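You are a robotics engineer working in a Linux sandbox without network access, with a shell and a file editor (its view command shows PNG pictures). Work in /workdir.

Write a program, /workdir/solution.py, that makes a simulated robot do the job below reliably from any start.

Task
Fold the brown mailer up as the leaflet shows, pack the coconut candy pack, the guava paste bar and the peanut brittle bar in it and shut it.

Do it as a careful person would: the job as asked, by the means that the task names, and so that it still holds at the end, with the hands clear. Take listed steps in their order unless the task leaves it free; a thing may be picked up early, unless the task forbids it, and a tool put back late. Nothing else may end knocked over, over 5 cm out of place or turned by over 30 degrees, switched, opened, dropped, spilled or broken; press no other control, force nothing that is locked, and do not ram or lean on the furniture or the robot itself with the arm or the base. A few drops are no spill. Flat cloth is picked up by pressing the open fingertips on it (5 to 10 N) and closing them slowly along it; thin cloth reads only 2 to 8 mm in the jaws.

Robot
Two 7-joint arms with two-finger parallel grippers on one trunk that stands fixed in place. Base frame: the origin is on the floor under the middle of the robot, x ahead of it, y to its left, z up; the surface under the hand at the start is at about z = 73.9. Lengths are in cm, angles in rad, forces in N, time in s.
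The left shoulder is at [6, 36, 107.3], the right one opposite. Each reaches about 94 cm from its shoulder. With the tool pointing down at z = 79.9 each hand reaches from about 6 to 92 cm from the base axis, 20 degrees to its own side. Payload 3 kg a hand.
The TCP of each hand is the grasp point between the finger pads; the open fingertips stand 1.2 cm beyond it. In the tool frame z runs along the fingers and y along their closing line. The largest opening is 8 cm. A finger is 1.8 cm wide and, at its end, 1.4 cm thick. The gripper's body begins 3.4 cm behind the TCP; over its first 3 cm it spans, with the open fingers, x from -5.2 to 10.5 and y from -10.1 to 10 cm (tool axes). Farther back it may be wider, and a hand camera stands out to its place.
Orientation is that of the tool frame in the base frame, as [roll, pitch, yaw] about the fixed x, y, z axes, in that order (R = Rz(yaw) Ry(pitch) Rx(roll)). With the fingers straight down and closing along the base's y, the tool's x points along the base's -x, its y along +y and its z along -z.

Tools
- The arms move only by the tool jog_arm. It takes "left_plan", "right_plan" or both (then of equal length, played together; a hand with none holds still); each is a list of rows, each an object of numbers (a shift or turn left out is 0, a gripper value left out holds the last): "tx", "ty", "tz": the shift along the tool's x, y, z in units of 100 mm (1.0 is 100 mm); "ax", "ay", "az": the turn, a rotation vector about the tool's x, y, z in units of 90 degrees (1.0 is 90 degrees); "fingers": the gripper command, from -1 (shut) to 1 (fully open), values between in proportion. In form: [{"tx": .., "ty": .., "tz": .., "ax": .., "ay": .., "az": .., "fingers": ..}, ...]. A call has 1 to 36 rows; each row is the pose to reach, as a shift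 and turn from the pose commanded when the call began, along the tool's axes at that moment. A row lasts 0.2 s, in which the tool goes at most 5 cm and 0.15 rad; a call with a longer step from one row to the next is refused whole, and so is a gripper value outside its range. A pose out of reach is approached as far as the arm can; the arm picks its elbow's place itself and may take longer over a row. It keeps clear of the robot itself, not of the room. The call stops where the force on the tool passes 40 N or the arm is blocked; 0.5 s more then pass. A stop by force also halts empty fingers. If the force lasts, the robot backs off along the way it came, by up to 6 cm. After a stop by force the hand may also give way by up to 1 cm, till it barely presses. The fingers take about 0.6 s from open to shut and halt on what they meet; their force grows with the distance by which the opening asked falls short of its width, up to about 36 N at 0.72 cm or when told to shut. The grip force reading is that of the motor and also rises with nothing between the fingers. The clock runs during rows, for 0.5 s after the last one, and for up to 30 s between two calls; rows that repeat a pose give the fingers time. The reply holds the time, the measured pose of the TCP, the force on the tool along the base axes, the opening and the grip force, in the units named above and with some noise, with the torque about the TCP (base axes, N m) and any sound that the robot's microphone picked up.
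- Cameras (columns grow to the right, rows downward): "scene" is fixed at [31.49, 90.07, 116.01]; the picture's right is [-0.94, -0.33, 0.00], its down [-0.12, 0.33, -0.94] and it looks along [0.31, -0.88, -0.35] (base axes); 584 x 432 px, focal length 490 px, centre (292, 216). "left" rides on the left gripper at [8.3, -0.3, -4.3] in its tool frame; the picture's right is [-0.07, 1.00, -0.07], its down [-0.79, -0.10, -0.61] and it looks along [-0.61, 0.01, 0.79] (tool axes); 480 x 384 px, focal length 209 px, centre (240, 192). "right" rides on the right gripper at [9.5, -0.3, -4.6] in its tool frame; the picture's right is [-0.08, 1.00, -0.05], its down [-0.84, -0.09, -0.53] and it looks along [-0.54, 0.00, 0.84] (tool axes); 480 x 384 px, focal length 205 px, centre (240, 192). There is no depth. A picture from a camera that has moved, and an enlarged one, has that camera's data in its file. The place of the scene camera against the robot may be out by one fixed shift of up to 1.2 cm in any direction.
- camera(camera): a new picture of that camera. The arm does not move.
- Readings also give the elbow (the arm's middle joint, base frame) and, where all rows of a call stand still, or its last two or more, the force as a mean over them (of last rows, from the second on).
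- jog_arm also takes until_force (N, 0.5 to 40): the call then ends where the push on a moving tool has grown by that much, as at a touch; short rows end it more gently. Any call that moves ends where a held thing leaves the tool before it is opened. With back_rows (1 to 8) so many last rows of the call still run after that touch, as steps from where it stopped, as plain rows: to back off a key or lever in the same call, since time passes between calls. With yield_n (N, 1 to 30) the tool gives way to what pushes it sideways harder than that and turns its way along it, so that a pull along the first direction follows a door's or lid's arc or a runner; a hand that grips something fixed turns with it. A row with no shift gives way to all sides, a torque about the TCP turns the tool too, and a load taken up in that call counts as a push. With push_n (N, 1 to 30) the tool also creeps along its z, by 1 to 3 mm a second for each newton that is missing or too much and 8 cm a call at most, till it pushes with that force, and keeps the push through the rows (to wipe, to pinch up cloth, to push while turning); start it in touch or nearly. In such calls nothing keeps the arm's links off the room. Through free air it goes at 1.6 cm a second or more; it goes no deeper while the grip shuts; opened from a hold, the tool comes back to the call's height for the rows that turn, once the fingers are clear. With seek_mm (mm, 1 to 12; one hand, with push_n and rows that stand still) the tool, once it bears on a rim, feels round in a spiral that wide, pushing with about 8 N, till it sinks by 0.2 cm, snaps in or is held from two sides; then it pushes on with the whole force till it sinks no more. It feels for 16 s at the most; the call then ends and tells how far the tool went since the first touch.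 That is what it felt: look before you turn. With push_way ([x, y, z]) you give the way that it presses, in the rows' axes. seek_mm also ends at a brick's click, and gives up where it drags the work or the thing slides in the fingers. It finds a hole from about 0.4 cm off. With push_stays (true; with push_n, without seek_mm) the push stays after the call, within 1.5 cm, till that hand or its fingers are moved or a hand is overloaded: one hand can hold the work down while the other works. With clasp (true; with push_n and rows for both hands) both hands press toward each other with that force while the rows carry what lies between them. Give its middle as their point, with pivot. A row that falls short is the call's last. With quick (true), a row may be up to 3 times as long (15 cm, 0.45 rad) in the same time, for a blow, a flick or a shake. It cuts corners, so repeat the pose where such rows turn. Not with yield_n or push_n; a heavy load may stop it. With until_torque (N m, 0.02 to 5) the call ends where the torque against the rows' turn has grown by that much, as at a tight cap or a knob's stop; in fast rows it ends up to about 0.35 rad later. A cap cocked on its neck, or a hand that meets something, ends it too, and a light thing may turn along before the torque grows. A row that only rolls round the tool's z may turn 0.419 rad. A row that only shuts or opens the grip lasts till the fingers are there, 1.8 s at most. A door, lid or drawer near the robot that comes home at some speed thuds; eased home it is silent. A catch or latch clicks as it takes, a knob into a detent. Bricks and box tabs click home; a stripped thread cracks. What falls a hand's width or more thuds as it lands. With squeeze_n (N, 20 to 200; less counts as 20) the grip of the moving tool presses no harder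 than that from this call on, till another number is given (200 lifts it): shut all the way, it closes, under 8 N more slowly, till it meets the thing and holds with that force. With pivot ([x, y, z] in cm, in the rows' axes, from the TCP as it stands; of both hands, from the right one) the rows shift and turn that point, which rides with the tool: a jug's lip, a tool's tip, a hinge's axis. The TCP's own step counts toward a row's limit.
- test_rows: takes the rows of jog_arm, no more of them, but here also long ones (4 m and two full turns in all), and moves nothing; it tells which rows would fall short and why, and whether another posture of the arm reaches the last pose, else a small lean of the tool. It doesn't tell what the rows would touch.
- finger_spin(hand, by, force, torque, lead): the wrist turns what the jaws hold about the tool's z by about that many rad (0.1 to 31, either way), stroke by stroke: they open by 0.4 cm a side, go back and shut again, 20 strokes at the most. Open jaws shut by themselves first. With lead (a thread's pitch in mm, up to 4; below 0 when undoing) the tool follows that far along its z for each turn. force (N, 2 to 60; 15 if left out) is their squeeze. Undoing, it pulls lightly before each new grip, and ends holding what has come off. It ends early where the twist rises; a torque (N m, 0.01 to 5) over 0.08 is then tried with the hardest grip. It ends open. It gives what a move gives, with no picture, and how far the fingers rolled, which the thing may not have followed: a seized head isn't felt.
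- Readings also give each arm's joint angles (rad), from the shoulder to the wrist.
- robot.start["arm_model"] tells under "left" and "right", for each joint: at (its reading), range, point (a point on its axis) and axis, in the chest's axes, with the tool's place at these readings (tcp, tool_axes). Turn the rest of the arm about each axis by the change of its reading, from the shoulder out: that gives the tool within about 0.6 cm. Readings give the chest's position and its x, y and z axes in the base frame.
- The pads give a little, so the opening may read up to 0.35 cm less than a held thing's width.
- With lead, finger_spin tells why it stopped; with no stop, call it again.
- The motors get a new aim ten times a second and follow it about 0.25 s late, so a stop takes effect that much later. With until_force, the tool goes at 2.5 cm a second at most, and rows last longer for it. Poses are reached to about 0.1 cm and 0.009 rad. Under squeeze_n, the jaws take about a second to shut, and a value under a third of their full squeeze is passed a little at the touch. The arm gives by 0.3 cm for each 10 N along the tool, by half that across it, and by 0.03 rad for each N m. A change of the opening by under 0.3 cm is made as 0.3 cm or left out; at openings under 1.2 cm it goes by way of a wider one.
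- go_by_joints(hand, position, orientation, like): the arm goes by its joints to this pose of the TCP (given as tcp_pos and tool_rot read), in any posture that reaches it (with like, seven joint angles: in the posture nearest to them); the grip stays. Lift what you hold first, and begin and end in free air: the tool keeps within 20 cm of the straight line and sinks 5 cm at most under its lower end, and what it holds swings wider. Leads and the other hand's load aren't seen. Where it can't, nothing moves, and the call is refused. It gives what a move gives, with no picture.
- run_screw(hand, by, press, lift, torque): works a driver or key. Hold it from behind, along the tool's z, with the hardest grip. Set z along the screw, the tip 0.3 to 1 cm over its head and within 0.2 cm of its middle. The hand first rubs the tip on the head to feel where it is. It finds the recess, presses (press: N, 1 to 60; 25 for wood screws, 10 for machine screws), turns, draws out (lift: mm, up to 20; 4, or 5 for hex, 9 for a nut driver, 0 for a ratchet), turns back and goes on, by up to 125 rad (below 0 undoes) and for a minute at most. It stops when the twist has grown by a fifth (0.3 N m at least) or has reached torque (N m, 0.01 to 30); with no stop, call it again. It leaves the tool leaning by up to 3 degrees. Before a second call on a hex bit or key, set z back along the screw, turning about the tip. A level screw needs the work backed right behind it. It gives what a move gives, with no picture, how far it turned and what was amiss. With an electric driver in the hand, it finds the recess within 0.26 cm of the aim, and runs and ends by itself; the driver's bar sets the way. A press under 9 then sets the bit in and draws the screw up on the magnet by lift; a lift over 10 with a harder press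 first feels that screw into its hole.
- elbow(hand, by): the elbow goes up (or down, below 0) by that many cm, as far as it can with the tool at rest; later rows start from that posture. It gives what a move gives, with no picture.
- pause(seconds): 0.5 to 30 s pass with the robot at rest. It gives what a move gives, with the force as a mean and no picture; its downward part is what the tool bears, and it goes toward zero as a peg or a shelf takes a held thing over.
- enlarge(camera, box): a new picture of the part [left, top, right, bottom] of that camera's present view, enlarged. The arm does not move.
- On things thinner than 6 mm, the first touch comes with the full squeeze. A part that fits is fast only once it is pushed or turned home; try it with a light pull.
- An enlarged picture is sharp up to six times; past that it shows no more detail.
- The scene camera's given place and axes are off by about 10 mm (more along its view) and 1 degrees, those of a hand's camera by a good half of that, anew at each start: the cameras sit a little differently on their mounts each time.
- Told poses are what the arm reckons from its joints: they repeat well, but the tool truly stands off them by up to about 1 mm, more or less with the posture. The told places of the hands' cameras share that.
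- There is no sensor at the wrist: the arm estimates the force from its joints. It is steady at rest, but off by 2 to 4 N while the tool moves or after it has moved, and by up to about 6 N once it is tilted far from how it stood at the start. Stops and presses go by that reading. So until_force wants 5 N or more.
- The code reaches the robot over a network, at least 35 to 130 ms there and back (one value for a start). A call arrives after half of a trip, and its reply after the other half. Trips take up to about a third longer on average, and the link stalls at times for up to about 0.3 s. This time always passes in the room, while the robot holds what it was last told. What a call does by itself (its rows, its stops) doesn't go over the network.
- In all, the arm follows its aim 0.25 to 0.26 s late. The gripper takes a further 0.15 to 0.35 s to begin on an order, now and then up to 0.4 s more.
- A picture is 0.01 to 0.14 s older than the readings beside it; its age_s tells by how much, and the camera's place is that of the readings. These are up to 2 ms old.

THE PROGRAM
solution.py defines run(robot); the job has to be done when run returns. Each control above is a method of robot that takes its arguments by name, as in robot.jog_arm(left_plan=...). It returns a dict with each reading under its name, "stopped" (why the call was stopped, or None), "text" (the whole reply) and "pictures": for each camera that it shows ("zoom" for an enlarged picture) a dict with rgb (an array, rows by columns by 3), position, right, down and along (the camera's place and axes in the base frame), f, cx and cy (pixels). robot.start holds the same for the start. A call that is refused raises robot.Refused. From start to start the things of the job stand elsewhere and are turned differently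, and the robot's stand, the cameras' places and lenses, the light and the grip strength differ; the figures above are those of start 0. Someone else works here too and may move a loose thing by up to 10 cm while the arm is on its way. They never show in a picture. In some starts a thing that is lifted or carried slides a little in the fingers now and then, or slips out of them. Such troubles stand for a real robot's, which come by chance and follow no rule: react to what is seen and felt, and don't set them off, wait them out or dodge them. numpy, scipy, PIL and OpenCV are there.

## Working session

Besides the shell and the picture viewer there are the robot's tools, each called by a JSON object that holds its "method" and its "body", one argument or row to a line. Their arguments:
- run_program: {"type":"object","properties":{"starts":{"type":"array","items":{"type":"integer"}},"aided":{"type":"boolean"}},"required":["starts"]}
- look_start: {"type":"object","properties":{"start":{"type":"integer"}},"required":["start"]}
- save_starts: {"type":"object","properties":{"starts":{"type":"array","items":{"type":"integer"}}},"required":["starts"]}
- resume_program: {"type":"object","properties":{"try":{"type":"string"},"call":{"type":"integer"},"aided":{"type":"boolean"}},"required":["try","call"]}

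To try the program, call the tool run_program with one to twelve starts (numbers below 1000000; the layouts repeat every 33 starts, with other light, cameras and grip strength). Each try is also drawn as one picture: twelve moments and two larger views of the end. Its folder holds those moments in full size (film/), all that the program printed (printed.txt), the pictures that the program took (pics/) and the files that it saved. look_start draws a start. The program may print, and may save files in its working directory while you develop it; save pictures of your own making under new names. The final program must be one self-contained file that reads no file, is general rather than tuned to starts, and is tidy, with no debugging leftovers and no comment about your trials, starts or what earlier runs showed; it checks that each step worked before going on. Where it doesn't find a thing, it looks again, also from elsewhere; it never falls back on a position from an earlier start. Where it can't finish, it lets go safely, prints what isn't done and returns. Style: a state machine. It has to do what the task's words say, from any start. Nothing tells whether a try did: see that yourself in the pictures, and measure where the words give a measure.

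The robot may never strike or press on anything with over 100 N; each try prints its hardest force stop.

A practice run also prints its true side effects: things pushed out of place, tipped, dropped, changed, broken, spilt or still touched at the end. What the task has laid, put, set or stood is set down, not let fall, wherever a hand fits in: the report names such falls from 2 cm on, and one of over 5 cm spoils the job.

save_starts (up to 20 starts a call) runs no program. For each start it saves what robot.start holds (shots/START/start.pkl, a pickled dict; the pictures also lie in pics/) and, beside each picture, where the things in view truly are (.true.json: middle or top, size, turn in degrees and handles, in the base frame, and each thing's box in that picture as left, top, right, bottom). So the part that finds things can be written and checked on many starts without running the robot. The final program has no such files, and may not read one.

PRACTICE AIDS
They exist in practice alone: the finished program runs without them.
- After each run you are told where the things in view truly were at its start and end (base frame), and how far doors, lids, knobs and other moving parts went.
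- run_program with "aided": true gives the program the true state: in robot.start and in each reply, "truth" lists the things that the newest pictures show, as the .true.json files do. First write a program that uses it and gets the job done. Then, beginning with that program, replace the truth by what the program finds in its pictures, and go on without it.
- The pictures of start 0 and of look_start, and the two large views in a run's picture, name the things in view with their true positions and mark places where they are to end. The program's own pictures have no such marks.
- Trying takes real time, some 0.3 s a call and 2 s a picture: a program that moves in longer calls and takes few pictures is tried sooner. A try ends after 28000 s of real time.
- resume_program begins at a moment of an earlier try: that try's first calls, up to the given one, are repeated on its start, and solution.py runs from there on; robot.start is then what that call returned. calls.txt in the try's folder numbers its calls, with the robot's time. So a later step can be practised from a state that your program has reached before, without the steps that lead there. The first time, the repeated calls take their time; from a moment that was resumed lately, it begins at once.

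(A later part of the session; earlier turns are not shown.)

View /workdir/tmp/end_more.png

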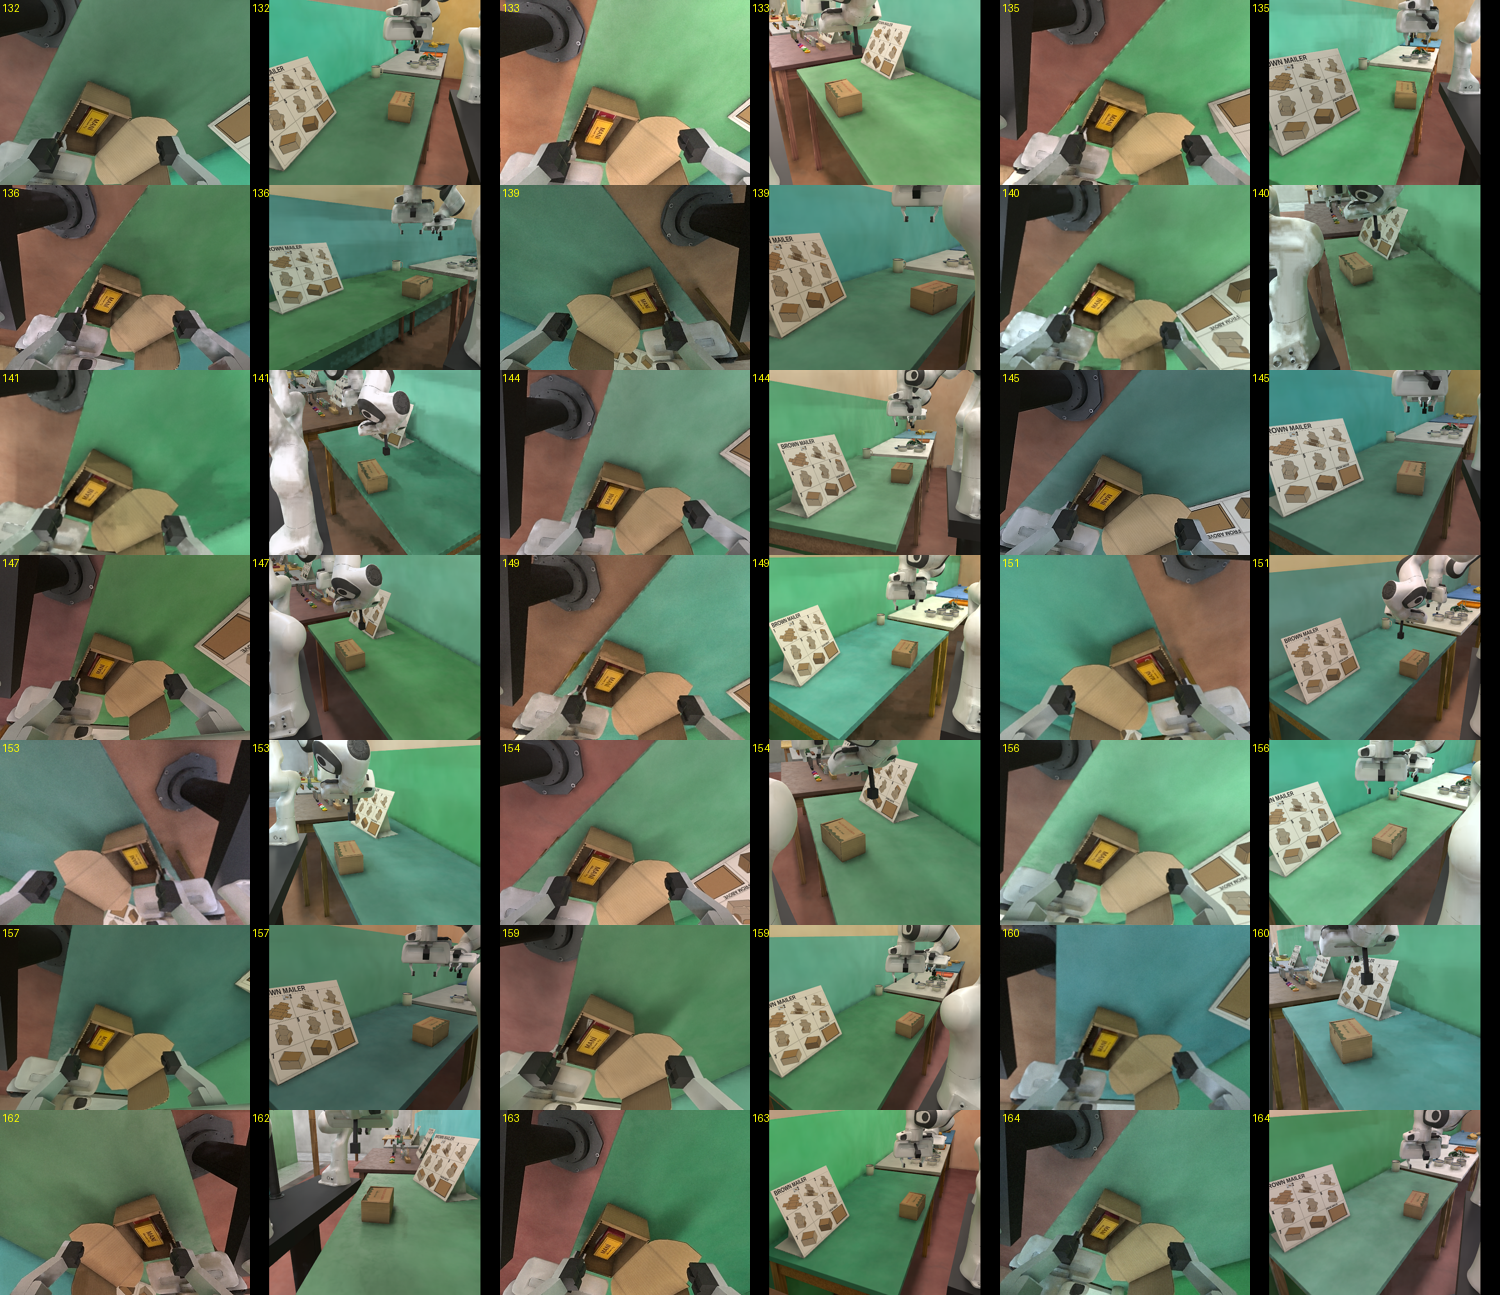

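```bash
cd /workdir && python3 - <<'E'
import glob
from PIL import Image, ImageDraw
r='runs/133_start154'
pics=sorted(p for p in glob.glob(r+'/pics/*.png') if 'scene' not in p)[-36:-12]
W,H=220,176
s=Image.new('RGB',(W*6,H*4))
for k,p in enumerate(pics):
    im=Image.open(p).convert('RGB').resize((W,H)); ImageDraw.Draw(im).text((2,2),p.split('/')[-1],fill='yellow'); s.paste(im,(k%6*W,k//6*H))
s.save('tmp/slip154.png')
E
sed -n 235,312p runs/133_start154/calls.txt | awk '{printf "%s:%s%s ",$1,$2,substr($4,1,1)}'
```

```text
235:501.6j 236:501.7c 237:503.9j 238:504.0c 239:505.6j 240:508.0j 241:509.4j 242:509.5c 243:517.3j 244:517.4c 245:521.6j 246:524.5j 247:527.1j 248:528.7j 249:530.2e 250:530.3c 251:531.9j 252:533.3j 253:533.5c 254:536.7j 255:536.8c 256:539.3j 257:539.4c 258:541.6j 259:541.7c 260:543.3j 261:544.9j 262:546.3j 263:546.3c 264:553.0j 265:553.0c 266:557.3j 267:559.9j 268:562.4j 269:564.0j 270:564.1c 271:565.7j 272:567.1j 273:567.2c 274:569.6j 275:569.7c 276:571.6j 277:571.7c 278:573.9j 279:574.0c 280:575.8j 281:577.6j 282:579.0j 283:579.1c 284:582.0j 285:582.8j 286:584.0j 287:587.5j 288:589.1j 289:592.3g 290:594.5j 291:595.3j 292:596.7j 293:596.8c 294:599.2j 295:599.3c 296:602.5j 297:602.5c 298:604.4j 299:604.5c 300:606.7j 301:606.8c 302:608.4j 303:609.9j 304:611.3j 305:611.4c 306:616.4j 307:616.6c 308:620.4j 309:621.9j 310:624.3j 311:625.9j 312:625.9c 
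```

View /workdir/tmp/slip154.png

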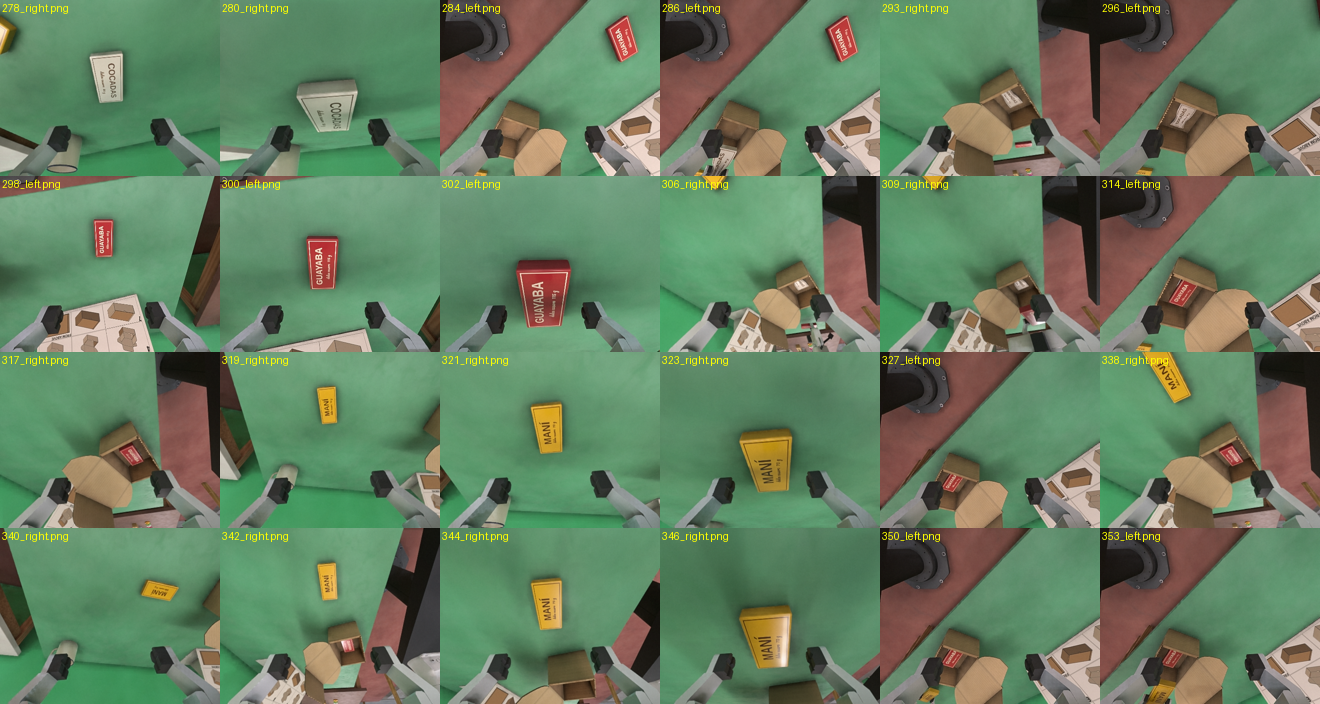

